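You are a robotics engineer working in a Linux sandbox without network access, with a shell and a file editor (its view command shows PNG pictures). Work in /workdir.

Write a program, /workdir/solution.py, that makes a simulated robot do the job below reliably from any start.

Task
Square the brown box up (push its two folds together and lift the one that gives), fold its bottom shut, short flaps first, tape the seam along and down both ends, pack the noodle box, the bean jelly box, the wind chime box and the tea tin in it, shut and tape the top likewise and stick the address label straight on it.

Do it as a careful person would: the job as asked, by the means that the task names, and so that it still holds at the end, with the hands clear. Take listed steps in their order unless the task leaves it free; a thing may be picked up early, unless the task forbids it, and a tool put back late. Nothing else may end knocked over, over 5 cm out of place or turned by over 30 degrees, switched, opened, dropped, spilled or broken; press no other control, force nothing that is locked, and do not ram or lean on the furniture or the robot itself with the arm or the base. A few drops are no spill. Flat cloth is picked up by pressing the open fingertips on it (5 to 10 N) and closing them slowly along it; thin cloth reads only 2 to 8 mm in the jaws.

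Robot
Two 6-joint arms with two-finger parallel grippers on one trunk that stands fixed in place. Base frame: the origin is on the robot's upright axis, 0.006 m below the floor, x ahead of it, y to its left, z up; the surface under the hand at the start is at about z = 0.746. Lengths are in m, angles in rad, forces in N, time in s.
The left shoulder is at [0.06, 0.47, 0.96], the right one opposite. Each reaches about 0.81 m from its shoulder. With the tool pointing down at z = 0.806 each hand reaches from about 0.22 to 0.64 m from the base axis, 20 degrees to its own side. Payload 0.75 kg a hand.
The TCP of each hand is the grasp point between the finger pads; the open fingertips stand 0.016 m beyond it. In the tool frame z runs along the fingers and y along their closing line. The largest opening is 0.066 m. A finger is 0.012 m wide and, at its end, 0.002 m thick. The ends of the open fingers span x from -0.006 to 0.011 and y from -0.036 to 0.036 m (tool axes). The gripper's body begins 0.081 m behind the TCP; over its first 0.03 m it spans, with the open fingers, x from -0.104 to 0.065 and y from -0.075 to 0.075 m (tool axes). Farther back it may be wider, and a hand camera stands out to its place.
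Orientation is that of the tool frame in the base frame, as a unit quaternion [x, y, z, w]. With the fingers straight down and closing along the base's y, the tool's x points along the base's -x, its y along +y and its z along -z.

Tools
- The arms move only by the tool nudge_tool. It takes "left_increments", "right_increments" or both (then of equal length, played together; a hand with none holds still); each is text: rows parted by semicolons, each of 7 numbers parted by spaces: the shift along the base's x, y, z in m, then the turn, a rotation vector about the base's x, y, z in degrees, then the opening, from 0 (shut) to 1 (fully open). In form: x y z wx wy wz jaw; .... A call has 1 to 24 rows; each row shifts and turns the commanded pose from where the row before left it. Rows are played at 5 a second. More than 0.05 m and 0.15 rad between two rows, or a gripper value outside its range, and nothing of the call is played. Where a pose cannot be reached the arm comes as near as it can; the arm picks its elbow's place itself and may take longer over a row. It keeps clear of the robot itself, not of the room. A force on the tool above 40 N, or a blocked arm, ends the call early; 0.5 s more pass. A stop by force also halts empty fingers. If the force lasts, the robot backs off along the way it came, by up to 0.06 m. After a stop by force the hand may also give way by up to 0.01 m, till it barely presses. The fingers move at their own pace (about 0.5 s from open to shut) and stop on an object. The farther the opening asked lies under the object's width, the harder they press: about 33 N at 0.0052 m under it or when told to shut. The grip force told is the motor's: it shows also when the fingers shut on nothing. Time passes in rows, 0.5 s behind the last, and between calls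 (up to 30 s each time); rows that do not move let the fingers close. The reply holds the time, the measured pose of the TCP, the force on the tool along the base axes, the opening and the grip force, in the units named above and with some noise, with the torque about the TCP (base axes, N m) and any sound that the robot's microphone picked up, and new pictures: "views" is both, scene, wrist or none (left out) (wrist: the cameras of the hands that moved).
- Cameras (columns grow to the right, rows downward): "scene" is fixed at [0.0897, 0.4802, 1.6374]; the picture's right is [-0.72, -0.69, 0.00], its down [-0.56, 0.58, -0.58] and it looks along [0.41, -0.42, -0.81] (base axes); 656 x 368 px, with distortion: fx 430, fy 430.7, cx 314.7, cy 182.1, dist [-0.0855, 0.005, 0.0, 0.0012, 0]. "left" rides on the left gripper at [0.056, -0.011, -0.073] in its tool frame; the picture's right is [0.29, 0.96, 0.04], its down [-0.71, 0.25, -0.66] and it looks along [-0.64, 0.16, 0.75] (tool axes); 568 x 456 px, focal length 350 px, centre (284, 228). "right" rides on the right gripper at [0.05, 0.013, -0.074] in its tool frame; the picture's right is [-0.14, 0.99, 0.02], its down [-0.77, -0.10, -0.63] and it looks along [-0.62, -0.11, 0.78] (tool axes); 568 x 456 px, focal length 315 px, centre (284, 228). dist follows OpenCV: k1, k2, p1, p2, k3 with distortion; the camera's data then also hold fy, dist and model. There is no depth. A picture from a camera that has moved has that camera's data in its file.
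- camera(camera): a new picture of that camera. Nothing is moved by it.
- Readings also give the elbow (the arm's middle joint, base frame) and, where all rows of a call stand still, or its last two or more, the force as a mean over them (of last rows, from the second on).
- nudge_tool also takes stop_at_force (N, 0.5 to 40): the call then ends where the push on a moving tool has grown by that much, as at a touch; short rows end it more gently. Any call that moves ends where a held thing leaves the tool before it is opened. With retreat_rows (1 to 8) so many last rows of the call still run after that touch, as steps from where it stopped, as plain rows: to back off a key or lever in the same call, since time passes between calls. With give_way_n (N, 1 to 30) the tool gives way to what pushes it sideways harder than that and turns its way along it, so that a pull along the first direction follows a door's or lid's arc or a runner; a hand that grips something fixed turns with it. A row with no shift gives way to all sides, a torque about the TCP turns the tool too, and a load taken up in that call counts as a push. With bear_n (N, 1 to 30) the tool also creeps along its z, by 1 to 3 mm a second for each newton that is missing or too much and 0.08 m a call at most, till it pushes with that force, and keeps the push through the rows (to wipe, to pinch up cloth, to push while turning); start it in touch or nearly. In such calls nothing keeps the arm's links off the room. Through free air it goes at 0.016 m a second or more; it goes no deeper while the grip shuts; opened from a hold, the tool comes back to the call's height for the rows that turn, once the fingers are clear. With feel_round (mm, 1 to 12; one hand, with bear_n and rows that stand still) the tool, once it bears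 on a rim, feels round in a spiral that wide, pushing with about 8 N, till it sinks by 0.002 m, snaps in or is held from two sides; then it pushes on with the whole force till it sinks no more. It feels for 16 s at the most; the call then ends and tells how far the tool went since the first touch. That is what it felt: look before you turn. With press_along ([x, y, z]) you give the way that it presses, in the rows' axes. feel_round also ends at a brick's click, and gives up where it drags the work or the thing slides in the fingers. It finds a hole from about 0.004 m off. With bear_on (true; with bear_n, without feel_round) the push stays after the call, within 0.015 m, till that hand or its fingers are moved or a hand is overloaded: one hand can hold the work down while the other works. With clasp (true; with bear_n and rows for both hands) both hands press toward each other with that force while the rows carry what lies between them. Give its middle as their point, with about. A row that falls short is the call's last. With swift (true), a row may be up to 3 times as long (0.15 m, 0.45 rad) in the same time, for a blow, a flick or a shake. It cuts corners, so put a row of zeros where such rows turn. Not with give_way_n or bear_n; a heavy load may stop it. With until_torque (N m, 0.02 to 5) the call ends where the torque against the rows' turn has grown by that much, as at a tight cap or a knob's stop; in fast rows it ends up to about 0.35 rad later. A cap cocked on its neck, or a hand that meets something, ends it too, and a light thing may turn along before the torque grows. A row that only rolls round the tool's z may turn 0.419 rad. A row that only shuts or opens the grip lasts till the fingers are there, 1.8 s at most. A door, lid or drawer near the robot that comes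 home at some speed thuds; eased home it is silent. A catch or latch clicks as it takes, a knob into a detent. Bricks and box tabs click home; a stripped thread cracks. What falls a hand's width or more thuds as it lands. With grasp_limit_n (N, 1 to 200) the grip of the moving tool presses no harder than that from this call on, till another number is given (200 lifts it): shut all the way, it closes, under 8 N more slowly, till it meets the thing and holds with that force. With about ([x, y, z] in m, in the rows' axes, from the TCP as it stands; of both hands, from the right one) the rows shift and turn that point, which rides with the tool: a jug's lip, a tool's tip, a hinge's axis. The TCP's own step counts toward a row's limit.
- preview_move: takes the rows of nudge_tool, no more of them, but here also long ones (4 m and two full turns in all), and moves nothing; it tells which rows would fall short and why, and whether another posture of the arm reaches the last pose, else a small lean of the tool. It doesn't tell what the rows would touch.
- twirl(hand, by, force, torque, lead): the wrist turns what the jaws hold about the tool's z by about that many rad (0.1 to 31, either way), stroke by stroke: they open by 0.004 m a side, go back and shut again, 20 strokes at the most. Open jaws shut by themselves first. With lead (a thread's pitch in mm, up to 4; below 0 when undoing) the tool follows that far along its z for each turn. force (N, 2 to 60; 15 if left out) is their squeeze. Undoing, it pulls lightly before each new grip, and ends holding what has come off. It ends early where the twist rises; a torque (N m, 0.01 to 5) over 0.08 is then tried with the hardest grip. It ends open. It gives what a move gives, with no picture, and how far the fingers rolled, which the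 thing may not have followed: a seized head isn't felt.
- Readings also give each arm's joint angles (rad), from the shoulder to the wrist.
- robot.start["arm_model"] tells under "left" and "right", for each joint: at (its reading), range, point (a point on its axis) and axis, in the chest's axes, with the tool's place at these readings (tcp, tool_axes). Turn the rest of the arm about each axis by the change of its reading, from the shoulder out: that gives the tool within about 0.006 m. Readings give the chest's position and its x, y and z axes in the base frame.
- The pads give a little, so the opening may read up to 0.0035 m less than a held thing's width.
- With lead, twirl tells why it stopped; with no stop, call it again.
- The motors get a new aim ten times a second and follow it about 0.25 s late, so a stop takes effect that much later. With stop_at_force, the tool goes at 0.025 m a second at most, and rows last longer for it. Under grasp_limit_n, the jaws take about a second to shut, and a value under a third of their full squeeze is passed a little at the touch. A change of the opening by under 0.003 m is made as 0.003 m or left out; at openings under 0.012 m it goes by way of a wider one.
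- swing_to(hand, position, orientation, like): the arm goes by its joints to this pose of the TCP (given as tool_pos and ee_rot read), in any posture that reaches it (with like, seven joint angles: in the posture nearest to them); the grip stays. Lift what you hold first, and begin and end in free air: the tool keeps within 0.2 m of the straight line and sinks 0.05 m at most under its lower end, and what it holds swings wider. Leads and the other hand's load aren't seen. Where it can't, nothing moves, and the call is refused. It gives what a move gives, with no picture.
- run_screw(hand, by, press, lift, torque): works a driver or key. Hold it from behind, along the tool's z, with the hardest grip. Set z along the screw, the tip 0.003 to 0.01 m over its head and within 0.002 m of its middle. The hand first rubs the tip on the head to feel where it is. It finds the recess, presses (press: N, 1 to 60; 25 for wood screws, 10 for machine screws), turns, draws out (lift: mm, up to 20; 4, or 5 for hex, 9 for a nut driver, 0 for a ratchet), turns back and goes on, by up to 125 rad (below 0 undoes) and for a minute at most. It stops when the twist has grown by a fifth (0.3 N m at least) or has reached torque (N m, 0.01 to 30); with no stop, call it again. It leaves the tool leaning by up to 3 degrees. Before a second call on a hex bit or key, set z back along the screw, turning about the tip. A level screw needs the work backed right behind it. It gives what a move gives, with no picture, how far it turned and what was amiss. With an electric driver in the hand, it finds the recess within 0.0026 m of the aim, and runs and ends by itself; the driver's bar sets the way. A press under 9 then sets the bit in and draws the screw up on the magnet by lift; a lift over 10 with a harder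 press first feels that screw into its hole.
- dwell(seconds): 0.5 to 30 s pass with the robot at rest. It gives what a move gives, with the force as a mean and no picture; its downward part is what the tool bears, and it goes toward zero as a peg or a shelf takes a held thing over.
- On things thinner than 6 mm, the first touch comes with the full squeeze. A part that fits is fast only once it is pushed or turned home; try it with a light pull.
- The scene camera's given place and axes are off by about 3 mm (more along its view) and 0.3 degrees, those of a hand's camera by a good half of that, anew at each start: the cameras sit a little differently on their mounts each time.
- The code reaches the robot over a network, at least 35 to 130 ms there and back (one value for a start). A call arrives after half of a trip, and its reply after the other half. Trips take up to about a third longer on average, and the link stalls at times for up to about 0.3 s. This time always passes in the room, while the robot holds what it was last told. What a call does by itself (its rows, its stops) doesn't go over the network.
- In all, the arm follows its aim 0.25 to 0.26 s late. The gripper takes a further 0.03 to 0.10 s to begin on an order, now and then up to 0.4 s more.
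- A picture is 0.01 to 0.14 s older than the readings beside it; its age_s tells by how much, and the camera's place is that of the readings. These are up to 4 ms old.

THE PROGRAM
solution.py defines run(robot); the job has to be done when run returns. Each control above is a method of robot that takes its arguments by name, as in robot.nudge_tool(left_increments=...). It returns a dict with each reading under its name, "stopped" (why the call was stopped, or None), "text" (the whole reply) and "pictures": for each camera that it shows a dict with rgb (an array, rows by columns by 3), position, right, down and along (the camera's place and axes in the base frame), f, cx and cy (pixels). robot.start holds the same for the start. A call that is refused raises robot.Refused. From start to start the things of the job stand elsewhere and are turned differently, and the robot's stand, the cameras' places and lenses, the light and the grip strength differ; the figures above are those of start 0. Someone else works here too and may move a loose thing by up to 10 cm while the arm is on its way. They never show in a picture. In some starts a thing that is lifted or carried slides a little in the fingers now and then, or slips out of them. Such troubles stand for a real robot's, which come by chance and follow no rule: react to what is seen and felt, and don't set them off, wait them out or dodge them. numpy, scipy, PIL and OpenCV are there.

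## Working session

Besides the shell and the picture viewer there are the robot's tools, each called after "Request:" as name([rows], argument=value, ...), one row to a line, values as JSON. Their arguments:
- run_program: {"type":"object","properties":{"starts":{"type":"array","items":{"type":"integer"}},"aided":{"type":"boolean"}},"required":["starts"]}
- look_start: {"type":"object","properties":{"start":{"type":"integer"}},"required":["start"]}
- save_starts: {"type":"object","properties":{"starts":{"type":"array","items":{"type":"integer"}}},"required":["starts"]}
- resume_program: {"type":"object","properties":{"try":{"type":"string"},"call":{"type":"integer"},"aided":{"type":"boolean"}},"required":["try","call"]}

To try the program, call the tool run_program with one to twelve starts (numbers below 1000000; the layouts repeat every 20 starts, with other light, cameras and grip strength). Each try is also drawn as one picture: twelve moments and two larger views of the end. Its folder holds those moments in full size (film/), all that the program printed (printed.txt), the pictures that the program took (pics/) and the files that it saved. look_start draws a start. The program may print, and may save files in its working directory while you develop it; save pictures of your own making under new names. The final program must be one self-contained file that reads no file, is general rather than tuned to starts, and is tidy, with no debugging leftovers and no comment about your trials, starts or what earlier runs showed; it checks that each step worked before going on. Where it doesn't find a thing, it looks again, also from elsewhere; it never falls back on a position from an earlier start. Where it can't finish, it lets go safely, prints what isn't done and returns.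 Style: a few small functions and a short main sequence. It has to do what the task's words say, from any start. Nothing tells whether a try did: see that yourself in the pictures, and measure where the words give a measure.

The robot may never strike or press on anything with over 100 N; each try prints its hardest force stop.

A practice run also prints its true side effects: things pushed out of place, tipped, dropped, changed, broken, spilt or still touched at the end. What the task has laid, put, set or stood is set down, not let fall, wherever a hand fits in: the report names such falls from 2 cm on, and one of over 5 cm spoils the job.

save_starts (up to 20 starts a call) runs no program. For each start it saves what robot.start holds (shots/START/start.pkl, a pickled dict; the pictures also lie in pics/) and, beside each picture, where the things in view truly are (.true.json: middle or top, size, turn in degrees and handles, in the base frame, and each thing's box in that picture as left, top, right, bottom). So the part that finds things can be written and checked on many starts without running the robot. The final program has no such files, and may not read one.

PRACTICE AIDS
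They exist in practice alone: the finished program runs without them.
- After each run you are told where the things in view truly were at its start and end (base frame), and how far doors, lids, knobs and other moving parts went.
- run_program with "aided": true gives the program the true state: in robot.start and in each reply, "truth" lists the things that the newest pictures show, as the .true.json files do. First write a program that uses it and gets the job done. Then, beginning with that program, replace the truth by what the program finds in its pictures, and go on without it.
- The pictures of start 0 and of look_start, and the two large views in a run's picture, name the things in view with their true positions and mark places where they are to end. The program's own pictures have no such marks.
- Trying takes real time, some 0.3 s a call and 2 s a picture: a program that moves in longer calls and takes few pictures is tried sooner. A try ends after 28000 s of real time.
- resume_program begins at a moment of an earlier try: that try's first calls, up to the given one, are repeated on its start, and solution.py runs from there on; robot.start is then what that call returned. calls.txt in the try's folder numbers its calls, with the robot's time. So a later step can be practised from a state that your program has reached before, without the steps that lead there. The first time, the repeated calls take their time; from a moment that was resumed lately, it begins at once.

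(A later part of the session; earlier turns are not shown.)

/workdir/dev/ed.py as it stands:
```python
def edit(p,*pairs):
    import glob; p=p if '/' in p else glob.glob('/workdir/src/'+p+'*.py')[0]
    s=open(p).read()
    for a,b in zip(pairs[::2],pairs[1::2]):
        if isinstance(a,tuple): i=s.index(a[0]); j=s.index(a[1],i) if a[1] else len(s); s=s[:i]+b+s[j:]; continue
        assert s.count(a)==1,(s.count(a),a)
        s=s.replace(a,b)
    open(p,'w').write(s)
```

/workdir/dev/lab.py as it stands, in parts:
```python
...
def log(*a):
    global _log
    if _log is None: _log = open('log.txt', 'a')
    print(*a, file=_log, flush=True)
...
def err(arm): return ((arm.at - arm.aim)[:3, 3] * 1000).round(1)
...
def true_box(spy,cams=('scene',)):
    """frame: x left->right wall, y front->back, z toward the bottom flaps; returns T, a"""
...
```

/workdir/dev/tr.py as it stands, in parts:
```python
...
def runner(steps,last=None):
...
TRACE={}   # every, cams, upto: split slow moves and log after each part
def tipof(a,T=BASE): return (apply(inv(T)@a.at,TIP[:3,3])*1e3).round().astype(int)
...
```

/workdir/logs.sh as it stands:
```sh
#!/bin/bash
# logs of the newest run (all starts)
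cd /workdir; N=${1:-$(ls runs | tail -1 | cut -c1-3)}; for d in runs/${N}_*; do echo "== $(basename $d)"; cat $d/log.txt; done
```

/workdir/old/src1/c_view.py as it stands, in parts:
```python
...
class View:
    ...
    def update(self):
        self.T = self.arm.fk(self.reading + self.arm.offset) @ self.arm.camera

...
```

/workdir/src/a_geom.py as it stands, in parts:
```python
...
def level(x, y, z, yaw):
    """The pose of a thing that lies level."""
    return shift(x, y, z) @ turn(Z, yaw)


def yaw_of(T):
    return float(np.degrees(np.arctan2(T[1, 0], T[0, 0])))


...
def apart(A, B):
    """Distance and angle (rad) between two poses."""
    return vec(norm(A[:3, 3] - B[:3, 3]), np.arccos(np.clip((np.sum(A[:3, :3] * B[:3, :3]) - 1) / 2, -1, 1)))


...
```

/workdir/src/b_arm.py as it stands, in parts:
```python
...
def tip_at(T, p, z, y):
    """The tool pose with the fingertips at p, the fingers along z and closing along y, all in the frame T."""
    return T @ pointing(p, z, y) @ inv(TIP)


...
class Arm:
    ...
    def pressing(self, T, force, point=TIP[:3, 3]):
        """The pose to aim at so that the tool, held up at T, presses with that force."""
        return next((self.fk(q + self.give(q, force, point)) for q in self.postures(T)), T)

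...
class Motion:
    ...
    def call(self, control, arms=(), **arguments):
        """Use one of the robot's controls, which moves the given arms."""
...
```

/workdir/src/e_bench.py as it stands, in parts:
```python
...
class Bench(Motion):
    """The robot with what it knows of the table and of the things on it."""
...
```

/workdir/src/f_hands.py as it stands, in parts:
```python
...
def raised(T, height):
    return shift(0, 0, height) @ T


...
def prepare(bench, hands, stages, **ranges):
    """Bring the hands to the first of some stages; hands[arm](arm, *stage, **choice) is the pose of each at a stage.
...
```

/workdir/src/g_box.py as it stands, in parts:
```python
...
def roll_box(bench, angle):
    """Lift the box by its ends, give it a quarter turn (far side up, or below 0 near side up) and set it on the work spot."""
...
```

```bash
cd /workdir && tail -22 dev/tr.py; head -16 dev/lab.py; ./logs.sh 070 | tail -30; ls old/exp1; cat old/exp1/exp_stand.py; ls runs/070_start19 runs/070_start19/film
```

```text
def _(old,b,thing,views,*a):
    if a: LAST.pop('fits',0)
    t,s=old(b,thing,views,*a)
    if a: log('  close',off(b,t),keep(b,'close'),'change',((t.T-thing.T)[:2,3]*1e3).round(1))
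    return t,s
@wrapm(lab,'set_aside')
def _(old,b,kind,points):
    T=b.things[kind].T; log('  set aside',kind.name); old(b,kind,points); log('  by',(b.things[kind].T-T)[:2,3])
TRACE={}   # every, cams, upto: split slow moves and log after each part
def tipof(a,T=BASE): return (apply(inv(T)@a.at,TIP[:3,3])*1e3).round().astype(int)
@wrapm(Motion,'move')
def _(old,m,ways,speed=.1):
    n=len(next(iter(ways.values())))
    if not TRACE or speed>=.1: return old(m,ways,speed)
    k=TRACE.get('every',1)
    for i in range(0,n,k):
        old(m,{a:w[i:i+k] for a,w in ways.items()},speed); r=m.call('dwell',seconds=.5)
        T,c=true_box(m.robot,TRACE.get('cams',('scene',)))
        if 'show' in TRACE: log(f'   {min(i+k,n)}/{n} #{m.robot.n}',TRACE['show'](m,T,c,r))
        else: log(f'   {min(i+k,n)}/{n} #{m.robot.n}',flaps_txt(m.robot.truth),T[:3,3].round(3),'%.0f'%yaw_of(T),T[2,:3].round(2),*[f"{a.name[0]}{err(a).round().astype(int)}{np.round(r[a.name+'_contact_force']).astype(int)}" for a in ways])
        TRACE['upto']=TRACE.get('upto',99)-1
        if TRACE['upto']<=0: raise Trouble('trace over')
"""Development helpers: loads src/*.py into this namespace, logs, truth."""
import glob, pickle, sys, traceback
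for _f in sorted(glob.glob('/workdir/src/*.py')):
    exec(compile(open(_f).read(), _f, 'exec'))
np.set_printoptions(precision=3, suppress=True, linewidth=200)
_log = None; DRY = False
def log(*a):
    global _log
    if _log is None: _log = open('log.txt', 'a')
    print(*a, file=_log, flush=True)
STD = ('clock','left_','right_','chest','left joints','right joints')
class Spy:
    """Counts calls and logs anything unusual in replies."""
    def __init__(s, robot, n=0): s._r = robot; s.n = n; s.start = robot.start; s.Refused = robot.Refused; s.truth = {}
    def __getattr__(s, name):
        def call(**kw):
   1/1 #108 c=40 b[2 0 0 -0] t[0 0 0 1] [ 0.424 -0.118  0.79 ] -85 [ 0.  1. -0.] r[1 0 1][3 0 6]
   1/1 #112 c=40 b[2 0 0 -0] t[0 0 0 1] [ 0.424 -0.118  0.79 ] -85 [ 0.  1. -0.] r[-1  0 -3][ -1   0 -15]
  plan right 0.01 open=0.04 spin=0 pitc=0  
   1/1 #119 c=40 b[2 0 0 -0] t[0 0 0 1] [ 0.424 -0.118  0.79 ] -85 [ 0.  1. -0.] r[0 2 1][4 0 4]
   1/1 #122 c=40 b[2 0 0 -0] t[0 0 0 1] [ 0.424 -0.118  0.79 ] -85 [ 0.  1. -0.] r[0 2 4][2 0 8]
  by [0.019 0.   ]
  plan left 0.04 open=0 back=0 
  plan right 0.03 open=0 back=0 
   3/3 #130 c=40 b[2 0 0 -0] t[0 0 0 1] [ 0.424 -0.118  0.79 ] -85 [ 0.  1. -0.] l[ 1 -2  4][-9  8  8] r[-2  2  0][ 3 -3  4]
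   1/1 #133 c=39 b[1 0 0 -0] t[0 0 0 1] [ 0.423 -0.116  0.789] -85 [0. 1. 0.] l[ 1 -2  4][-8 10  7] r[-2  2 -1][-4 -1  5]
   1/1 #136 c=47 b[1 0 0 -0] t[-0 0 0 1] [ 0.423 -0.107  0.802] -85 [ 0.03  1.   -0.  ] l[ 2 -3  5][-9  9  7] r[ 0 -1  0][ 9 -3 -7]
   1/1 #139 c=61 b[1 0 0 0] t[-0 0 0 1] [ 0.423 -0.093  0.811] -85 [0.01 1.   0.  ] l[ 2 -3  5][-10  10   8] r[1 0 0][-2 -5 -7]
   1/1 #142 c=77 b[1 0 0 0] t[-0 0 0 1] [ 0.42  -0.074  0.817] -86 [ 0.  1. -0.] l[ 3 -2  5][-8  9  7] r[1 1 8][-4 -4 -2]
   1/1 #145 c=89 b[1 0 0 0] t[-0 0 0 1] [ 0.419 -0.058  0.819] -86 [ 0.  1. -0.] l[ 3 -1  4][-8 10  7] r[2 1 6][ 1 -3 -2]
   1/1 #148 c=89 b[1 0 0 0] t[-0 0 0 1] [ 0.419 -0.058  0.819] -86 [ 0.  1. -0.] l[-1  0 -1][ 9 -5 -7] r[2 2 6][-1 -3 -3]
   1/1 #151 c=93 b[1 0 0 0] t[-0 0 0 1] [ 0.416 -0.035  0.819] -86 [-0.  1.  0.] l[-1  0 -1][ 9 -6 -7] r[1 3 7][-10  -7   7]
   1/1 #154 c=106 b[1 0 0 0] t[-0 0 0 1] [ 0.414 -0.016  0.815] -86 [-0.  1. -0.] l[-1  0 -1][ 9 -5 -8] r[ 1  7 10][-7 -5  8]
   1/1 #157 c=116 b[1 0 0 0] t[-0 0 0 1] [ 0.413 -0.003  0.81 ] -86 [-0.  1. -0.] l[-1  0 -1][ 9 -5 -7] r[ 2  5 10][-9 -7  7]
   1/1 #160 c=132 b[1 0 0 0] t[-0 0 0 1] [0.408 0.001 0.798] -86 [-0.  1.  0.] l[-1  0 -1][ 9 -4 -8] r[-2  4  4][-12 -10   3]
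   5/6 #164 c=92 b[1 0 0 0] t[0 0 0 1] [ 0.415 -0.053  0.819] -85 [0. 1. 0.] l[-1  0 -1][ 8 -5 -8] r[-2  2 -1][14  7 -5]
   6/6 #167 c=88 b[1 0 0 0] t[0 0 0 1] [ 0.416 -0.059  0.819] -85 [-0.  1.  0.] l[ 0 -2  0][12 -6 -7] r[-2  2 -3][ -2   1 -10]
  box [87] moved [-3. -2.] 0 c=88 [0 0 0 0] err [ 5. -6.  2.] -0.5 c=88 b[1 0 0 0] t[0 0 0 1]
CKPT square 070_start19 179 t=264
  plan left 0.04 open=0.06 firs=30 last=30 slan=10 
  plan right 0.09 open=0.06 firs=40 last=20 slan=10 
   5/15 #184 c=88 b[1 0 0 0] t[0 0 0 1] [ 0.417 -0.057  0.819] -85 [-0.  1.  0.] l[0 0 0][  1   2 -10] r[0 1 0][-1 -1 -9]
   10/15 #187 c=88 b[1 0 0 0] t[0 0 0 1] [ 0.417 -0.056  0.819] -85 [-0.  1. -0.] l[ 0 -1  3][-15   6   3] r[0 2 3][-11  -3   4]
  # 188 nudge_tool ['stopped in row 8 (right hand): the force on the tool passed its limit at 40 N (the readings are from after the stop); the commanded pose is now the measured one']
  ! 188 a move was cut short: stopped in row 8 (right hand): the force on the tool passed its limit at 40 N (the readings are from after the stop); the comman
FAIL Trouble('a move was cut short: stopped in row 8 (right hand): the force on the tool passed its limit at 40 N (the readings are from after the stop); the commanded pose is now the measured one') roll_box:122>advance:119>move:310>play:298>call:272
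base.py
dry.py
exp_cage.py
exp_fold.py
exp_label.py
exp_letdown.py
exp_open2.py
exp_open3.py
exp_spread.py
exp_square.py
exp_stand.py
exp_stick.py
exp_straddle.py
exp_survey.py
exp_tape.py
mot0.py
vis0.py
import sys; sys.path.insert(0,'/workdir/dev')
from lab import *
@guard
def run(robot):
    m,spy,e=load(robot); L,R=m.arms
    T=flat(.418,-.024,.815,-90.8)@turn(X,90)
    def clasp(T,gap): return {a:tip(T,(a.sign*(.119+gap),.03,0),(-a.sign*cos(15),-sin(15),0),a.sign*Z) for a in m.arms}
    def both(*steps,speed=.08): m.move({a:[s[a] for s in steps] for a in m.arms},speed)
    both(clasp(T,.03)); m.settle(L,R); both(clasp(T,-.007),speed=.04); log(box_state(spy),err(L),err(R))
    U=shift(0,0,.095)@T
    both(clasp(U,-.007)); log(box_state(spy))
    both(*[clasp(U@turn(X,-r),-.007) for r in range(15,91,15)]); log(box_state(spy),L.goal,R.goal)
    S=flat(.38,-.04,.732+.1317,-90)
    both(clasp(shift(0,0,.03)@S,-.007),clasp(S,-.007)); log(box_state(spy))
    both(clasp(S,.03),speed=.04); log(box_state(spy))
    if not DRY: S,a=true_box(spy); log(ptxt(S),a)
    save(m,'stand',S=S)
    def flap(ang,r=.06,t=50): return {a:tip(S,(a.sign*(.115-r*sin(ang)+.006*cos(ang)),0,.0465+r*cos(ang)+.006*sin(ang)),(-a.sign*sin(t),0,-cos(t)),-a.sign*Y) for a in m.arms}
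    both(flap(-20))
    for a0,a1 in ((-20,30),(30,60),(60,90),(90,110),(110,130)):
        both(*[flap(x,.06,np.interp(x,[30,130],[50,25])) for x in np.linspace(a0,a1,4)[1:]]); log(a1,box_state(spy),err(L),err(R))
        if a1==90: save(m,'short90',S=S)
    both(flap(100,.06,30),flap(70,.06,40),flap(40),flap(10),flap(-20)); log(box_state(spy))
runs/070_start19:
calls.txt
film
film.png
fit_089_box.pkl
fit_098_tape.pkl
fit_102_close.pkl
fit_175_box.pkl
log.txt
pics
printed.txt
readings.txt
solution.py

runs/070_start19/film:
00_96s.png
01_122s.png
02_130s.png
03_154s.png
04_171s.png
05_188s.png
06_209s.png
07_220s.png
08_231s.png
09_251s.png
10_263s.png
11_285s.png
```

```bash
cd /workdir && cat > solution.py <<'E'
import sys; sys.path.insert(0,'/workdir/dev')
from tr import *
steps=dict(survey=Bench.survey,square=square_up,stand=lambda b:roll_box(b,-90),fold=fold_bottom)
def show(m,T,c,r): return f"c={c:.0f} {T[:3,3].round(3)} "+' '.join(f"{a.name[0]} tip{tipof(a,T)} e{err(a)} F{np.round(r[a.name+'_contact_force']).astype(int)}" for a in m.arms)
TRACE.update(every=1,upto=5,show=show)
run=runner(steps)
E
```

```text
(no output)
```

Request:
resume_program(try="070_start19", call=179, aided=true)

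```text
start 19: the program ran to its end; ended at 285 s after 17 calls; force stops 0; side effects: none; picture: runs/071_start19/film.png
truly, at the start (base frame, m): brown box middle [0.409, 0.058, 0.737], turned -84.0 degrees; noodle box middle [0.474, 0.418, 0.751], turned 100.0 degrees; brown box inside top [0.365, 0.054, 0.819], turned -84.0 degrees; bean jelly box middle [0.222, 0.46, 0.75], turned -173.0 degrees; wind chime box middle [0.298, 0.264, 0.762], turned -18.0 degrees; tea tin middle [0.319, -0.286, 0.77], turned -88.0 degrees; address label middle [0.536, 0.302, 0.81], turned -84.0 degrees; brown box back bottom flap middle [0.334, -0.11, 0.746], turned to 0.0 degrees (shut 90.0, open 0.0); brown box front bottom flap middle [0.318, 0.049, 0.737], turned to 0.0 degrees (shut 90.0, open 0.0); brown box back wall middle [0.425, -0.101, 0.746], turned to 178.0 degrees (shut 90.0, open 0.0); brown box left bottom flap middle [0.319, 0.085, 0.744], turned to 0.0 degrees (shut 90.0, open 0.0); brown box left wall middle [0.406, 0.093, 0.744], turned to 2.0 degrees (shut 90.0, open 0.0); brown box back top flap middle [0.516, -0.092, 0.746], turned to 0.0 degrees (shut 90.0, open 0.0); brown box front top flap middle [0.5, 0.067, 0.737], turned to 0.0 degrees (shut 90.0, open 0.0); brown box left top flap middle [0.493, 0.102, 0.744], turned to 0.0 degrees (shut 90.0, open 0.0); label feeder middle [0.562, 0.304, 0.773], turned -84.0 degrees
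truly, at the end (base frame, m): noodle box middle [0.474, 0.418, 0.751], turned 100.0 degrees; bean jelly box middle [0.222, 0.46, 0.75], turned -173.0 degrees; wind chime box middle [0.298, 0.264, 0.762], turned -18.0 degrees; tea tin middle [0.319, -0.286, 0.77], turned -88.0 degrees; address label middle [0.536, 0.302, 0.81], turned -84.0 degrees; brown box left wall middle [0.407, 0.089, 0.817], turned to 75.5 degrees (shut 90.0, open 0.0); brown box back wall middle [0.422, -0.047, 0.896], turned to 104.5 degrees (shut 90.0, open 0.0); brown box right wall middle [0.433, -0.143, 0.816], turned to 75.5 degrees (shut 90.0, open 0.0); brown box left bottom flap middle [0.32, 0.079, 0.817], turned to 0.0 degrees (shut 90.0, open 0.0); brown box right bottom flap middle [0.346, -0.152, 0.816], turned to 1.3 degrees (shut 90.0, open 0.0); brown box back bottom flap middle [0.332, -0.057, 0.895], turned to 0.1 degrees (shut 90.0, open 0.0); brown box left top flap middle [0.494, 0.099, 0.817], turned to 0.0 degrees (shut 90.0, open 0.0); brown box back top flap middle [0.513, -0.036, 0.895], turned to 0.1 degrees (shut 90.0, open 0.0); brown box right top flap middle [0.52, -0.133, 0.816], turned to -0.0 degrees (shut 90.0, open 0.0); brown box front bottom flap middle [0.327, -0.017, 0.737], turned to 0.2 degrees (shut 90.0, open 0.0); brown box front top flap middle [0.509, 0.003, 0.737], turned to 0.4 degrees (shut 90.0, open 0.0)
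truly, parts that move: brown box back bottom flap turns from 90 (shut) to 0 (open) degrees: 0 at the start, 0 to 0.1 on the way, 0.1 at the end; brown box front bottom flap turns from 90 (shut) to 0 (open) degrees: 0 at the start, 0 to 0.2 on the way, 0.2 at the end; brown box back wall turns from 90 (shut) to 0 (open) degrees: 178 at the start, 48.1 to 178 on the way, 104.5 at the end; brown box left bottom flap turns from 90 (shut) to 0 (open) degrees: 0 at the start, 0 to 0 on the way, 0 at the end; brown box left wall turns from 90 (shut) to 0 (open) degrees: 2 at the start, 2 to 131.9 on the way, 75.5 at the end; brown box back top flap turns from 90 (shut) to 0 (open) degrees: 0 at the start, 0 to 0.1 on the way, 0.1 at the end; brown box front top flap turns from 90 (shut) to 0 (open) degrees: 0 at the start, 0 to 0.6 on the way, 0.4 at the end; brown box left top flap turns from 90 (shut) to 0 (open) degrees: 0 at the start, 0 to 0 on the way, 0 at the end
```

```bash
cd /workdir && ./logs.sh
```

```text
== 071_start19
  plan left 0.04 open=0.06 firs=30 last=30 slan=10 
  plan right 0.09 open=0.06 firs=40 last=20 slan=10 
   1/15 #184 c=88 [ 0.416 -0.059  0.818] l tip[-143   77    6] e[ 0.1 -1.3  2.6] F[ 0 -2  5] r tip[156  76   7] e[1.7 1.4 1.7] F[2 3 5]
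   2/15 #187 c=88 [ 0.416 -0.059  0.818] l tip[-133   16    4] e[ 2.4 -1.6  2.1] F[-8  7  8] r tip[145  15   8] e[-0.1  1.9  0.6] F[-9 -4  7]
   3/15 #190 c=65 [ 0.426 -0.056  0.849] l tip[-106   18   12] e[3.6 1.  1.7] F[-9 12  6] r tip[108 -47  34] e[ 3.1 -2.  -1.4] F[ -9 -10   6]
   4/15 #193 c=65 [ 0.426 -0.056  0.849] l tip[-106   18   12] e[3.6 1.  1.7] F[-8 12  8] r tip[108 -47  34] e[ 3.1 -2.  -1.4] F[-8 -9  6]
   5/15 #196 c=76 [ 0.42  -0.027  0.817] l tip[-76 112  21] e[ 0.3 -0.3  0.6] F[  1   1 -10] r tip[146 110  28] e[-0.8  0.2  0. ] F[  0   0 -10]
FAIL Trouble('trace over') roll_box:122>advance:119
```

```bash
cd /workdir && ls runs/071_start19/pics runs/071_start19/film; cat runs/071_start19/calls.txt | tail -18 | cut -c1-400
```

```text
runs/071_start19/film:
00_96s.png
01_112s.png
02_126s.png
03_148s.png
04_166s.png
05_187s.png
06_220s.png
07_246s.png
08_274s.png
09_277s.png
10_281s.png
11_285s.png

runs/071_start19/pics:
219_scene.json
219_scene.png
222_scene.json
222_scene.png
225_scene.json
225_scene.png
228_scene.json
228_scene.png
231_scene.json
231_scene.png
179 264.2 s dwell
180 267.9 s nudge_tool
181 272.4 s nudge_tool
182 273.2 s nudge_tool
183 274.2 s dwell
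184 274.3 s camera
185 275.9 s nudge_tool
186 277.0 s dwell
187 277.1 s camera
188 278.3 s nudge_tool
189 279.4 s dwell
190 279.4 s camera
191 280.2 s nudge_tool
192 281.3 s dwell
193 281.4 s camera
194 283.4 s nudge_tool
195 284.4 s dwell
196 284.5 s camera
```

View /workdir/runs/071_start19/film.png

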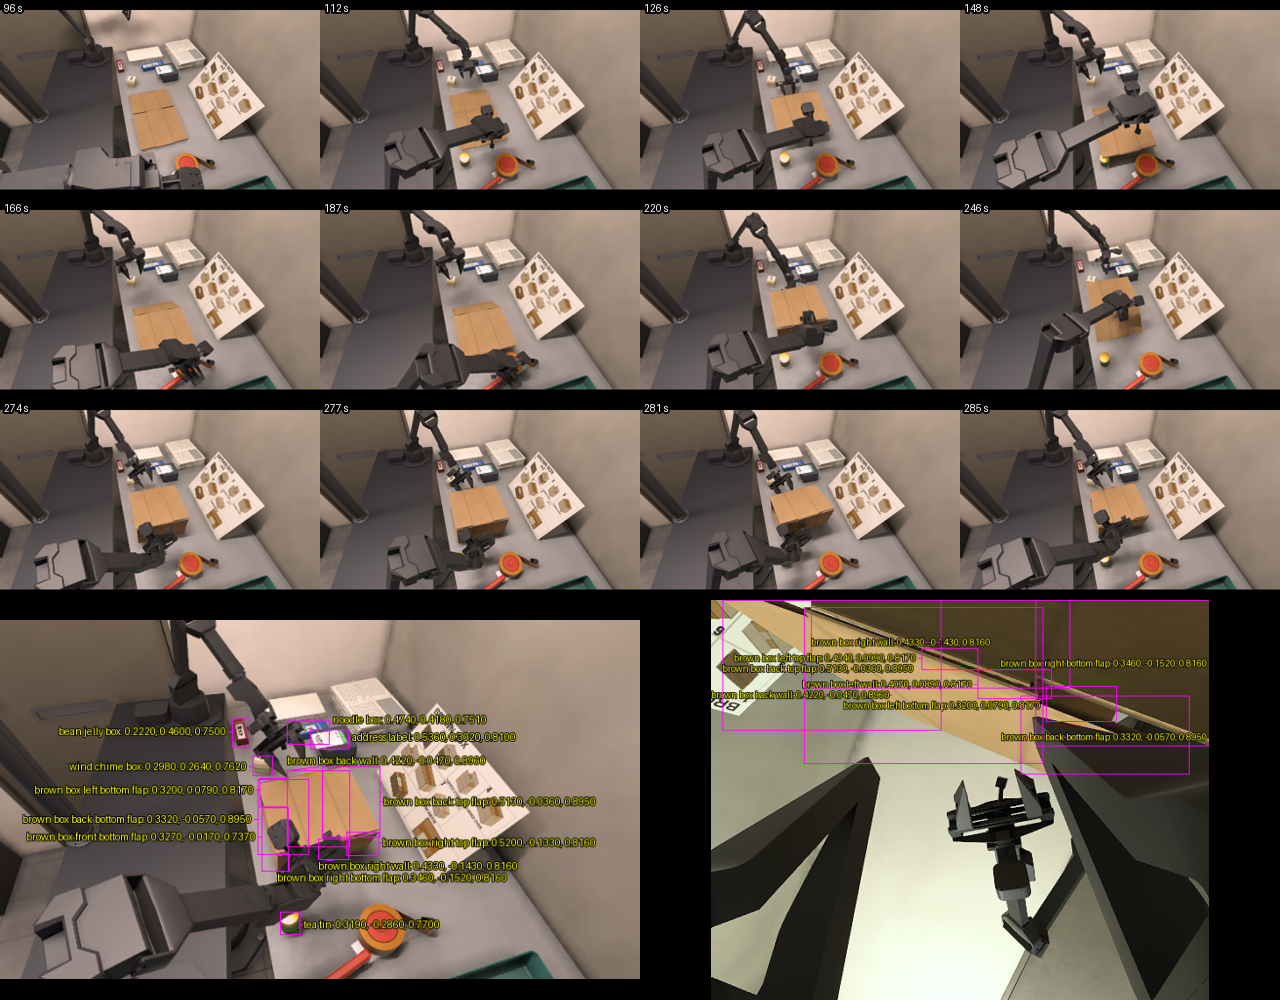

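```bash
cd /workdir && python3 - <<'E'
import cv2,numpy as np
ims=[cv2.resize(cv2.imread(f'runs/071_start19/pics/{n}_scene.png')[60:300,150:470],None,fx=2,fy=2,interpolation=cv2.INTER_CUBIC) for n in (222,225)]
f=[cv2.imread(f'runs/071_start19/film/{n}.png') for n in ('09_277s','10_281s')]
print(f[0].shape)
f=[cv2.resize(x[int(x.shape[0]*.25):int(x.shape[0]*.92),int(x.shape[1]*.25):int(x.shape[1]*.75)],(640,480),interpolation=cv2.INTER_CUBIC) for x in f]
cv2.imwrite('tmp/a.png',np.vstack([np.hstack(ims),np.hstack(f)]))
E
```

```text
(400, 640, 3)
```

View /workdir/tmp/a.png

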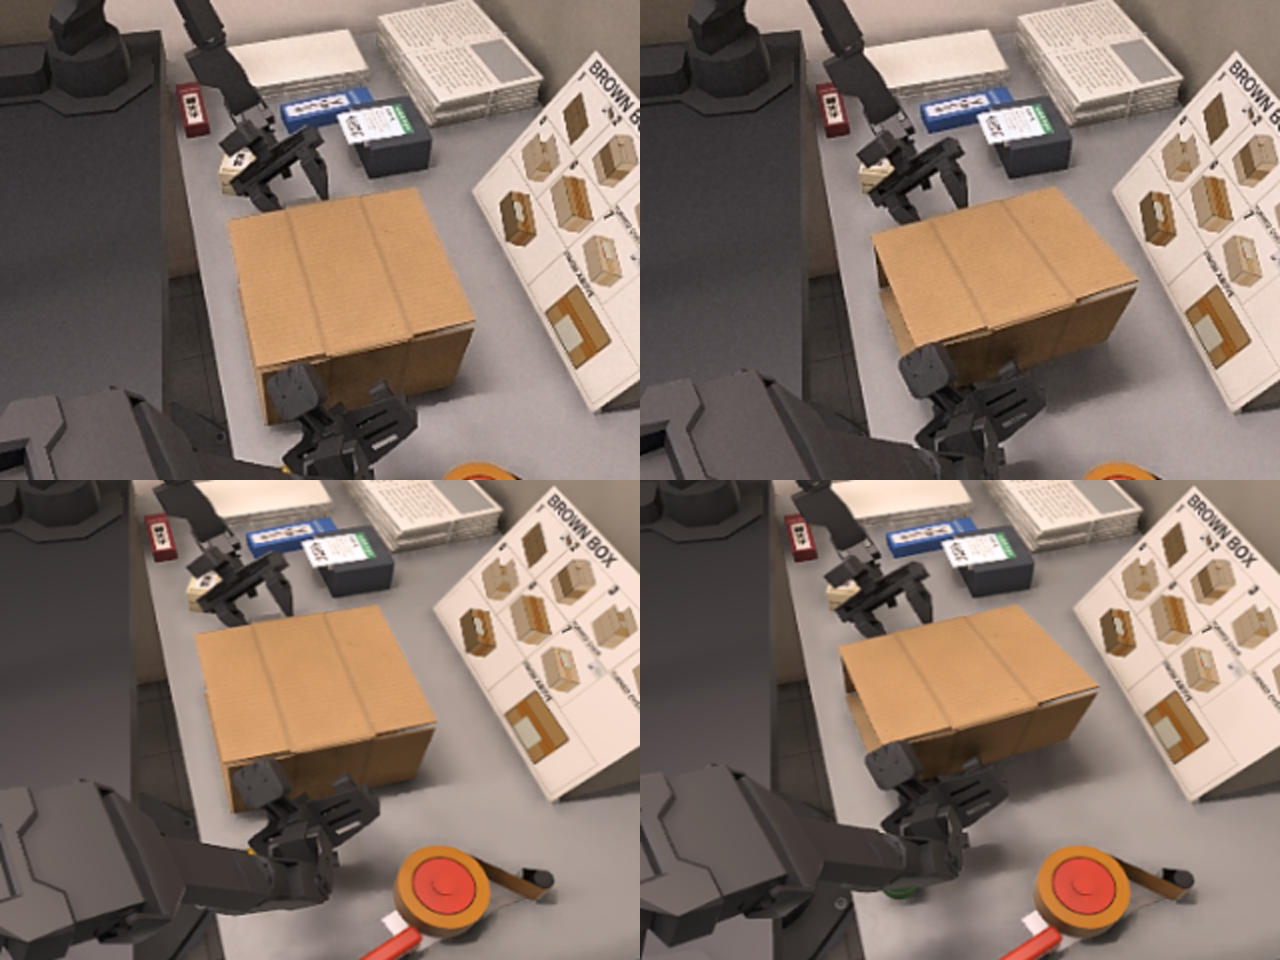

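```bash
cd /workdir && cat > solution.py <<'E'
import sys; sys.path.insert(0,'/workdir/dev')
from tr import *
def test(bench,angle=-90):
    def on_end(arm, gap, up, lean, slant):
        T = start
        outward = arm.sign * X
        upward, back = (vec(0, sin(angle / 2 + more), cos(angle / 2 + more)) for more in (0, slant))
        point = (END + 0.002 + gap) * outward + 0.017 * upward
        return raised(tip_at(T, point, -cos(lean) * outward - sin(lean) * back, np.cross(outward, back)), up)
    start = level(*bench.box.T[:3, 3], yaw_of(bench.box.T))
    stages=[(.03,.06),(.02,0)]+[(g,0) for g in (.005,.002,0,-.002,-.004,-.006,-.008,-.01,-.012)]
    for a in bench.arms:
        T=on_end(a,0,0,30,10); log((inv(start)@a.pressing(T,-8*a.sign*start[:3,0])@TIP-inv(start)@T@TIP)[:3,3], np.degrees(apart(T,a.pressing(T,-8*a.sign*start[:3,0]))[1]))
    prepare(bench, dict.fromkeys(bench.arms, on_end), stages, opening=[0.06], lean=(30,), slant=(10,))(stages,.03)
steps=dict(survey=Bench.survey,square=square_up,test=test)
def show(m,T,c,r): return f"c={c:.0f} {T[:3,3].round(3)} {yaw_of(T):.0f} {T[2,:3].round(2)} "+' '.join(f"{a.name[0]} tip{tipof(a,T)} e{err(a)} F{np.round(r[a.name+'_contact_force']).astype(int)}" for a in m.arms)
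TRACE.update(every=1,upto=15,show=show)
run=runner(steps)
E
```

```text
(no output)
```

Request:
resume_program(try="070_start19", call=179, aided=true)

```text
start 19: the program ran to its end; ended at 297 s after 36 calls; force stops 0; side effects: gift box right is still touched; gift box left is still touched; picture: runs/072_start19/film.png
truly, at the start (base frame, m): brown box middle [0.409, 0.058, 0.737], turned -84.0 degrees; noodle box middle [0.474, 0.418, 0.751], turned 100.0 degrees; brown box inside top [0.365, 0.054, 0.819], turned -84.0 degrees; bean jelly box middle [0.222, 0.46, 0.75], turned -173.0 degrees; wind chime box middle [0.298, 0.264, 0.762], turned -18.0 degrees; tea tin middle [0.319, -0.286, 0.77], turned -88.0 degrees; address label middle [0.536, 0.302, 0.81], turned -84.0 degrees; brown box back bottom flap middle [0.334, -0.11, 0.746], turned to 0.0 degrees (shut 90.0, open 0.0); brown box front bottom flap middle [0.318, 0.049, 0.737], turned to 0.0 degrees (shut 90.0, open 0.0); brown box back wall middle [0.425, -0.101, 0.746], turned to 178.0 degrees (shut 90.0, open 0.0); brown box left bottom flap middle [0.319, 0.085, 0.744], turned to 0.0 degrees (shut 90.0, open 0.0); brown box left wall middle [0.406, 0.093, 0.744], turned to 2.0 degrees (shut 90.0, open 0.0); brown box back top flap middle [0.516, -0.092, 0.746], turned to 0.0 degrees (shut 90.0, open 0.0); brown box front top flap middle [0.5, 0.067, 0.737], turned to 0.0 degrees (shut 90.0, open 0.0); brown box left top flap middle [0.493, 0.102, 0.744], turned to 0.0 degrees (shut 90.0, open 0.0); label feeder middle [0.562, 0.304, 0.773], turned -84.0 degrees
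truly, at the end (base frame, m): brown box middle [0.431, -0.041, 0.773], turned -76.0 degrees; noodle box middle [0.474, 0.418, 0.751], turned 100.0 degrees; bean jelly box middle [0.222, 0.46, 0.75], turned -173.0 degrees; wind chime box middle [0.298, 0.264, 0.762], turned -18.0 degrees; tea tin middle [0.319, -0.286, 0.77], turned -88.0 degrees; address label middle [0.536, 0.302, 0.81], turned -84.0 degrees; brown box left wall middle [0.408, 0.051, 0.817], turned to 59.5 degrees (shut 90.0, open 0.0); brown box right bottom flap middle [0.376, -0.185, 0.889], turned to 1.3 degrees (shut 90.0, open 0.0); brown box right wall middle [0.461, -0.164, 0.889], turned to 59.5 degrees (shut 90.0, open 0.0); brown box left bottom flap middle [0.323, 0.03, 0.817], turned to 0.0 degrees (shut 90.0, open 0.0); brown box left top flap middle [0.492, 0.072, 0.817], turned to 0.0 degrees (shut 90.0, open 0.0); brown box back bottom flap middle [0.35, -0.094, 0.933], turned to 0.0 degrees (shut 90.0, open 0.0); brown box back wall middle [0.438, -0.072, 0.933], turned to 120.5 degrees (shut 90.0, open 0.0); brown box right top flap middle [0.546, -0.143, 0.889], turned to 0.0 degrees (shut 90.0, open 0.0); brown box front bottom flap middle [0.342, -0.063, 0.773], turned to 0.0 degrees (shut 90.0, open 0.0); brown box front top flap middle [0.519, -0.019, 0.774], turned to 0.6 degrees (shut 90.0, open 0.0)
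truly, parts that move: brown box back bottom flap turns from 90 (shut) to 0 (open) degrees: 0 at the start, 0 to 0 on the way, 0 at the end; brown box front bottom flap turns from 90 (shut) to 0 (open) degrees: 0 at the start, 0 to 0 on the way, 0 at the end; brown box back wall turns from 90 (shut) to 0 (open) degrees: 178 at the start, 92.1 to 178 on the way, 120.5 at the end; brown box left bottom flap turns from 90 (shut) to 0 (open) degrees: 0 at the start, 0 to 0 on the way, 0 at the end; brown box left wall turns from 90 (shut) to 0 (open) degrees: 2 at the start, 2 to 87.9 on the way, 59.5 at the end; brown box back top flap turns from 90 (shut) to 0 (open) degrees: 0 at the start, 0 to 0 on the way, 0 at the end; brown box front top flap turns from 90 (shut) to 0 (open) degrees: 0 at the start, 0 to 0.6 on the way, 0.6 at the end; brown box left top flap turns from 90 (shut) to 0 (open) degrees: 0 at the start, 0 to 0 on the way, 0 at the end
```

```bash
cd /workdir && ./logs.sh
```

```text
== 072_start19
[ 0.008 -0.01   0.003] 1.6130196007489297
[-0.011 -0.008  0.002] 1.851410540525131
  plan left 0.04 open=0.06 lean=30 slan=10 
  plan right 0.25 open=0.06 lean=30 slan=10 
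   1/11 #184 c=88 [ 0.416 -0.059  0.819] -85 [-0.  1.  0.] l tip[-143   76    6] e[-0.  -1.7  2.5] F[ 0 -2  6] r tip[156  75   7] e[1.5 1.1 1.3] F[2 3 5]
   2/11 #187 c=88 [ 0.416 -0.059  0.819] -85 [-0.  1.  0.] l tip[-132   16    5] e[ 0.9 -2.8  2.5] F[-8  6  7] r tip[145  16   8] e[0.2 2.1 1.8] F[-9 -3  7]
   3/11 #190 c=88 [ 0.416 -0.059  0.819] -85 [-0.  1.  0.] l tip[-118   18    5] e[ 1.1 -2.   3.7] F[-7  9  6] r tip[130  15   7] e[0.7 1.9 0.9] F[-10  -4   5]
   4/11 #193 c=88 [ 0.417 -0.058  0.819] -84 [-0.  1. -0.] l tip[-115   18    3] e[ 1.9 -1.1  3.8] F[-7  9  8] r tip[128  15  12] e[0.4 1.6 0.6] F[-8 -6  5]
   5/11 #196 c=88 [ 0.418 -0.058  0.819] -83 [-0.  1.  0.] l tip[-115   15    3] e[1.8 0.6 1.5] F[-8 12  6] r tip[128  15  12] e[1.8 0.1 0.6] F[-8 -7  7]
   6/11 #199 c=88 [ 0.418 -0.058  0.819] -83 [-0.  1.  0.] l tip[-114   15    1] e[3.4 2.  1.1] F[-9 14  6] r tip[128  14  12] e[ 2.3 -2.2 -0. ] F[-8 -8  6]
   7/11 #202 c=87 [ 0.418 -0.058  0.819] -83 [-0.  1.  0.] l tip[-114   14    0] e[ 4.6  3.7 -0.2] F[-10  16   6] r tip[128  14  10] e[ 3.8 -4.7 -0.3] F[ -9 -12   6]
   8/11 #205 c=87 [ 0.418 -0.059  0.819] -84 [-0.  1.  0.] l tip[-114   13   -2] e[ 5.8  5.4 -1. ] F[-9 19  7] r tip[128  13   7] e[ 6.3 -6.9 -0.7] F[ -9 -15   6]
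   9/11 #208 c=87 [ 0.417 -0.059  0.819] -84 [0.01 1.   0.  ] l tip[-115   11   -3] e[ 6.8  7.4 -2.8] F[-10  22   7] r tip[128  11   5] e[ 7.3 -8.7 -1. ] F[ -8 -17   6]
   10/11 #211 c=63 [ 0.43  -0.057  0.851] -78 [ 0.29  0.96 -0.  ] l tip[-107   14    4] e[2.9 0.2 0.6] F[-7 10  7] r tip[103 -52  36] e[ 1.3 -0.4 -1.1] F[-9 -6  5]
   11/11 #214 c=60 [ 0.434 -0.057  0.853] -76 [ 0.32  0.95 -0.  ] l tip[-104   16    6] e[ 3.  -0.9  2.6] F[-8 10  6] r tip[ 98 -55  43] e[ 1.3 -0.  -0.3] F[-9 -6  5]
CKPT test 072_start19 215 t=297
```

```bash
cd /workdir && python3 - <<'E'
import sys; sys.path.insert(0,'dev')
from ed import edit
edit('./solution.py',"[(g,0) for g in (.005,.002,0,-.002,-.004,-.006,-.008,-.01,-.012)]","[(0,0),(-.004,0),(-.004,.01),(-.004,.03),(-.004,.03),(-.004,.03),(-.006,.03),(-.006,.03),(-.008,.03),(-.008,.03),(-.01,.03),(-.012,.03),(-.014,.03)]",("    for a in bench.arms:\n        T=","    prepare"),"")
E
```

```text
(no output)
```

Request:
resume_program(try="070_start19", call=179, aided=true)

```text
start 19: the program ran to its end; ended at 305 s after 47 calls; force stops 0; side effects: gift box right is still touched; gift box left is still touched; gift box right bottom is still touched; picture: runs/073_start19/film.png
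truly, at the start (base frame, m): brown box middle [0.409, 0.058, 0.737], turned -84.0 degrees; noodle box middle [0.474, 0.418, 0.751], turned 100.0 degrees; brown box inside top [0.365, 0.054, 0.819], turned -84.0 degrees; bean jelly box middle [0.222, 0.46, 0.75], turned -173.0 degrees; wind chime box middle [0.298, 0.264, 0.762], turned -18.0 degrees; tea tin middle [0.319, -0.286, 0.77], turned -88.0 degrees; address label middle [0.536, 0.302, 0.81], turned -84.0 degrees; brown box back bottom flap middle [0.334, -0.11, 0.746], turned to 0.0 degrees (shut 90.0, open 0.0); brown box front bottom flap middle [0.318, 0.049, 0.737], turned to 0.0 degrees (shut 90.0, open 0.0); brown box back wall middle [0.425, -0.101, 0.746], turned to 178.0 degrees (shut 90.0, open 0.0); brown box left bottom flap middle [0.319, 0.085, 0.744], turned to 0.0 degrees (shut 90.0, open 0.0); brown box left wall middle [0.406, 0.093, 0.744], turned to 2.0 degrees (shut 90.0, open 0.0); brown box back top flap middle [0.516, -0.092, 0.746], turned to 0.0 degrees (shut 90.0, open 0.0); brown box front top flap middle [0.5, 0.067, 0.737], turned to 0.0 degrees (shut 90.0, open 0.0); brown box left top flap middle [0.493, 0.102, 0.744], turned to 0.0 degrees (shut 90.0, open 0.0); label feeder middle [0.562, 0.304, 0.773], turned -84.0 degrees
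truly, at the end (base frame, m): brown box middle [0.415, -0.038, 0.776], turned -76.0 degrees; noodle box middle [0.474, 0.418, 0.751], turned 100.0 degrees; bean jelly box middle [0.222, 0.46, 0.75], turned -173.0 degrees; wind chime box middle [0.298, 0.264, 0.762], turned -18.0 degrees; tea tin middle [0.319, -0.286, 0.77], turned -88.0 degrees; address label middle [0.536, 0.302, 0.81], turned -84.0 degrees; brown box right wall middle [0.445, -0.161, 0.894], turned to 57.8 degrees (shut 90.0, open 0.0); brown box left wall middle [0.393, 0.053, 0.817], turned to 57.8 degrees (shut 90.0, open 0.0); brown box right bottom flap middle [0.36, -0.181, 0.894], turned to 1.3 degrees (shut 90.0, open 0.0); brown box left bottom flap middle [0.308, 0.032, 0.817], turned to 0.0 degrees (shut 90.0, open 0.0); brown box left top flap middle [0.478, 0.073, 0.817], turned to 0.0 degrees (shut 90.0, open 0.0); brown box right top flap middle [0.53, -0.14, 0.894], turned to 0.0 degrees (shut 90.0, open 0.0); brown box back wall middle [0.423, -0.07, 0.935], turned to 122.2 degrees (shut 90.0, open 0.0); brown box back bottom flap middle [0.334, -0.092, 0.935], turned to 0.0 degrees (shut 90.0, open 0.0); brown box front bottom flap middle [0.326, -0.06, 0.776], turned to 0.0 degrees (shut 90.0, open 0.0); brown box back top flap middle [0.512, -0.048, 0.935], turned to 0.0 degrees (shut 90.0, open 0.0)
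truly, parts that move: brown box back bottom flap turns from 90 (shut) to 0 (open) degrees: 0 at the start, 0 to 0 on the way, 0 at the end; brown box front bottom flap turns from 90 (shut) to 0 (open) degrees: 0 at the start, 0 to 0 on the way, 0 at the end; brown box back wall turns from 90 (shut) to 0 (open) degrees: 178 at the start, 91.9 to 178 on the way, 122.2 at the end; brown box left bottom flap turns from 90 (shut) to 0 (open) degrees: 0 at the start, 0 to 0 on the way, 0 at the end; brown box left wall turns from 90 (shut) to 0 (open) degrees: 2 at the start, 2 to 88.1 on the way, 57.8 at the end; brown box back top flap turns from 90 (shut) to 0 (open) degrees: 0 at the start, 0 to 0 on the way, 0 at the end; brown box front top flap turns from 90 (shut) to 0 (open) degrees: 0 at the start, 0 to 0.6 on the way, 0.6 at the end; brown box left top flap turns from 90 (shut) to 0 (open) degrees: 0 at the start, 0 to 0 on the way, 0 at the end
```

```bash
cd /workdir && ./logs.sh
```

```text
== 073_start19
  plan left 0.04 open=0.06 lean=30 slan=10 
  plan right 0.23 open=0.06 lean=30 slan=10 
   1/15 #184 c=88 [ 0.416 -0.059  0.819] -85 [-0.  1.  0.] l tip[-143   76    6] e[ 0.  -1.8  2. ] F[ 1 -3  6] r tip[156  75   8] e[0.6 1.1 0.7] F[2 2 5]
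   2/15 #187 c=88 [ 0.416 -0.059  0.819] -85 [-0.  1.  0.] l tip[-131   17    7] e[-0.2 -3.6  3. ] F[-8  6  7] r tip[145  16   7] e[1.3 2.  2.1] F[-8 -2  8]
   3/15 #190 c=88 [ 0.418 -0.058  0.819] -83 [-0.  1.  0.] l tip[-115   15    4] e[ 1.6 -0.1  1.3] F[-9 11  6] r tip[128  12  13] e[ 1.6 -0.9 -1.6] F[-8 -7  6]
   4/15 #193 c=88 [ 0.418 -0.058  0.819] -84 [-0.  1.  0.] l tip[-114   14    1] e[3.6 3.7 0.3] F[-8 16  6] r tip[128  12  10] e[ 3.5 -4.1 -2. ] F[ -8 -12   4]
   5/15 #196 c=88 [ 0.418 -0.058  0.819] -84 [-0.  1.  0.] l tip[-115   21    1] e[ 3.5  4.3 -3.1] F[  7  -1 -13] r tip[128  23   8] e[ 5.  -3.9 -0.8] F[ 12  -4 -12]
   6/15 #199 c=88 [ 0.417 -0.058  0.819] -84 [-0.  1. -0.] l tip[-114   40    2] e[ 2.7  3.6 -4. ] F[  7   0 -12] r tip[128  43   8] e[ 4.8 -4.2 -1.3] F[ 10  -6 -11]
   7/15 #202 c=88 [ 0.417 -0.058  0.819] -84 [-0.  1. -0.] l tip[-114   40    2] e[ 2.7  3.6 -4. ] F[  7  -1 -12] r tip[128  43   8] e[ 4.8 -4.2 -1.3] F[ 10  -5 -13]
   8/15 #205 c=88 [ 0.417 -0.058  0.819] -84 [-0.  1. -0.] l tip[-114   40    2] e[ 2.7  3.6 -4. ] F[  7   0 -12] r tip[128  43   8] e[ 4.8 -4.2 -1.3] F[ 10  -5 -11]
   9/15 #208 c=88 [ 0.417 -0.058  0.819] -84 [-0.  1.  0.] l tip[-114   40    1] e[ 3.9  5.3 -3.9] F[-6 14 -6] r tip[129  43   7] e[ 5.3 -6.6 -1.4] F[  2 -10 -10]
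   10/15 #211 c=88 [ 0.417 -0.058  0.819] -84 [-0.  1.  0.] l tip[-114   40    1] e[ 3.9  5.3 -3.9] F[-6 14 -5] r tip[129  43   7] e[ 5.3 -6.6 -1.4] F[  4 -11  -9]
   11/15 #214 c=88 [ 0.417 -0.059  0.819] -84 [0. 1. 0.] l tip[-113   40   -1] e[ 5.7  6.7 -3. ] F[-9 22  2] r tip[129  42   4] e[ 7.8 -8.9 -0.9] F[ -4 -17  -6]
   12/15 #217 c=88 [ 0.417 -0.059  0.819] -84 [0. 1. 0.] l tip[-113   40   -1] e[ 5.7  6.7 -3. ] F[-9 23  3] r tip[129  42   4] e[ 7.8 -8.9 -0.9] F[ -2 -16  -5]
   13/15 #220 c=88 [ 0.416 -0.059  0.819] -84 [ 0.  1. -0.] l tip[-114   40   -4] e[ 8.6  9.6 -3.1] F[-10  24   5] r tip[129  42   1] e[  9.1 -10.6  -0.4] F[ -3 -17  -3]
   14/15 #223 c=88 [ 0.415 -0.06   0.82 ] -85 [0.01 1.   0.  ] l tip[-114   38   -5] e[ 9.5 11.6 -5.8] F[-10  27   6] r tip[129  40  -1] e[  9.8 -12.8  -0.5] F[ -6 -21   0]
   15/15 #226 c=58 [ 0.419 -0.054  0.856] -76 [0.34 0.94 0.  ] l tip[-90  38  -7] e[ 2.2  0.7 -1.3] F[-6  9  5] r tip[111 -30  26] e[3.5 0.1 2.2] F[-7 -5  0]
FAIL Trouble('trace over') advance:119
```

```bash
cd /workdir && grep -l exp_stand runs/*/solution.py 2>/dev/null; for f in runs/0[1-3]*/solution.py; do if grep -q "def clasp" $f; then echo $f; cut -c1-230 $(dirname $f)/log.txt | head -5; fi; done 2>/dev/null | head -20
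cat > solution.py <<'E'
import sys; sys.path.insert(0,'/workdir/dev')
from tr import *
def test(bench):
    def on_end(arm, gap, up, lean, roll):
        outward = arm.sign * X
        back = vec(0, sin(roll), cos(roll))
        point = (END + 0.002 + gap) * outward + 0.017 * Z
        return raised(tip_at(start, point, -cos(lean) * outward - sin(lean) * back, np.cross(outward, back)), up)
    start = level(*bench.box.T[:3, 3], yaw_of(bench.box.T))
    adv=prepare(bench, dict.fromkeys(bench.arms, on_end), [(.03,.06,30,0),(.02,0,30,0)], opening=[0.06])
    adv([(.02,0,30,0)])
    for lean,roll,o in ((30,0,.06),(20,0,.06),(15,0,.06),(8,0,.06),(15,0,.066),(15,0,0),(30,0,0)):
        for a in bench.arms: a.opening=o
        adv([(.01,0,lean,roll)]*3+[(-.005,0,lean,roll),(-.005,.025,lean,roll)],.04)
        r=bench.call('dwell',seconds=.5); log(lean,roll,o,show(bench,*true_box(bench.robot),r))
        adv([(-.005,0,lean,roll),(.01,0,lean,roll)],.04)
steps=dict(survey=Bench.survey,square=square_up,test=test)
def show(m,T,c,r): return f"c={c:.0f} {T[:3,3].round(3)} {yaw_of(T):.0f} {T[2,:3].round(2)} "+' '.join(f"{a.name[0]} tip{tipof(a,T)} e{err(a)} F{np.round(r[a.name+'_contact_force']).astype(int)}" for a in m.arms)
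run=runner(steps)
E
```

```text
runs/027_start7/solution.py
loaded /workdir/ckpt/85.7_1.3500_1.0402.pkl 85.7_1.3504_1.0395
[60] bbf=0 fbf=0 lbf=-0 rbf=0 btf=0 ltf=-0 rtf=0 bw=89 lw=91 rw=91 | [0.421, -0.028, 0.734] -91.0 0 [4.8 8.  1.5] [ 2.  -7.2 -1.3]
[62] bbf=0 lbf=-0 rbf=0 btf=0 ltf=-0 rtf=0 bw=89 lw=91 rw=91 | [0.421, -0.03, 0.822] -91.0 1 in [0.378, -0.027, 0.905] -91.0
[64] bbf=0 lbf=-0 rbf=0 btf=0 ltf=-0 rtf=0 bw=89 lw=91 rw=91 | [0.341, -0.026, 0.913] -91.0 91 in [0.424, -0.028, 0.956] -91.0 [ 0.371  0.845  1.474  1.636  1.501 -0.751] [ 0.276  0.787  1.603  1.591  1.552 -0.82 ]
[66] bbf=0 lbf=-0 rbf=0 btf=0 ltf=-0 rtf=0 bw=89 lw=91 rw=91 | [0.303, -0.041, 0.868] -91.0 91 in [0.386, -0.043, 0.911] -91.0
runs/028_start7/solution.py
loaded /workdir/ckpt/111.3_1.3443_1.2094.pkl 111.3_1.3447_1.2092
[81] bbf=0 fbf=0 lbf=130 rbf=127 ltf=-0 
5 [83] bbf=0 fbf=0 lbf=77 rbf=75 ltf=-0 rtf=0 bw=90 lw=90 rw=90 | [0.304, -0.041, 0.863] -91.0 90 in [0.386, -0.043, 0.908] -91.0
[86] bbf=0 fbf=0 lbf=130 rbf=128 ltf=-0 
10 [88] bbf=0 fbf=0 lbf=79 rbf=77 ltf=-0 rtf=0 bw=90 lw=90 rw=90 | [0.305, -0.04, 0.863] -91.0 90 in [0.386, -0.043, 0.908] -91.0
runs/029_start7/solution.py
loaded /workdir/ckpt/111.3_1.3443_1.2094.pkl 111.3_1.3447_1.2092
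[81] bbf=0 fbf=0 lbf=138 rbf=135 btf=-1  [-2.6 -3.4  2.1] [0.9 2.4 4. ]
140 [83] bbf=0 fbf=0 lbf=83 rbf=81 btf=-1 ftf=1 bw=90 lw=90 rw=90 | [0.302, -0.041, 0.863] -92.0 90 in [0.384, -0.043, 0.908] -92.0
[86] bbf=0 fbf=0 lbf=148 rbf=146 btf=-0  [-0.2 -2.9  2.2] [-0.2  2.5  3.3]
150 [88] bbf=0 fbf=0 lbf=90 rbf=88 btf=-0 ftf=1 bw=90 lw=90 rw=90 | [0.303, -0.041, 0.863] -92.0 90 in [0.385, -0.043, 0.908] -92.0
runs/030_start7/solution.py
loaded /workdir/ckpt/101.4_1.3962_1.0755.pkl 101.4_1.3965_1.0751
```

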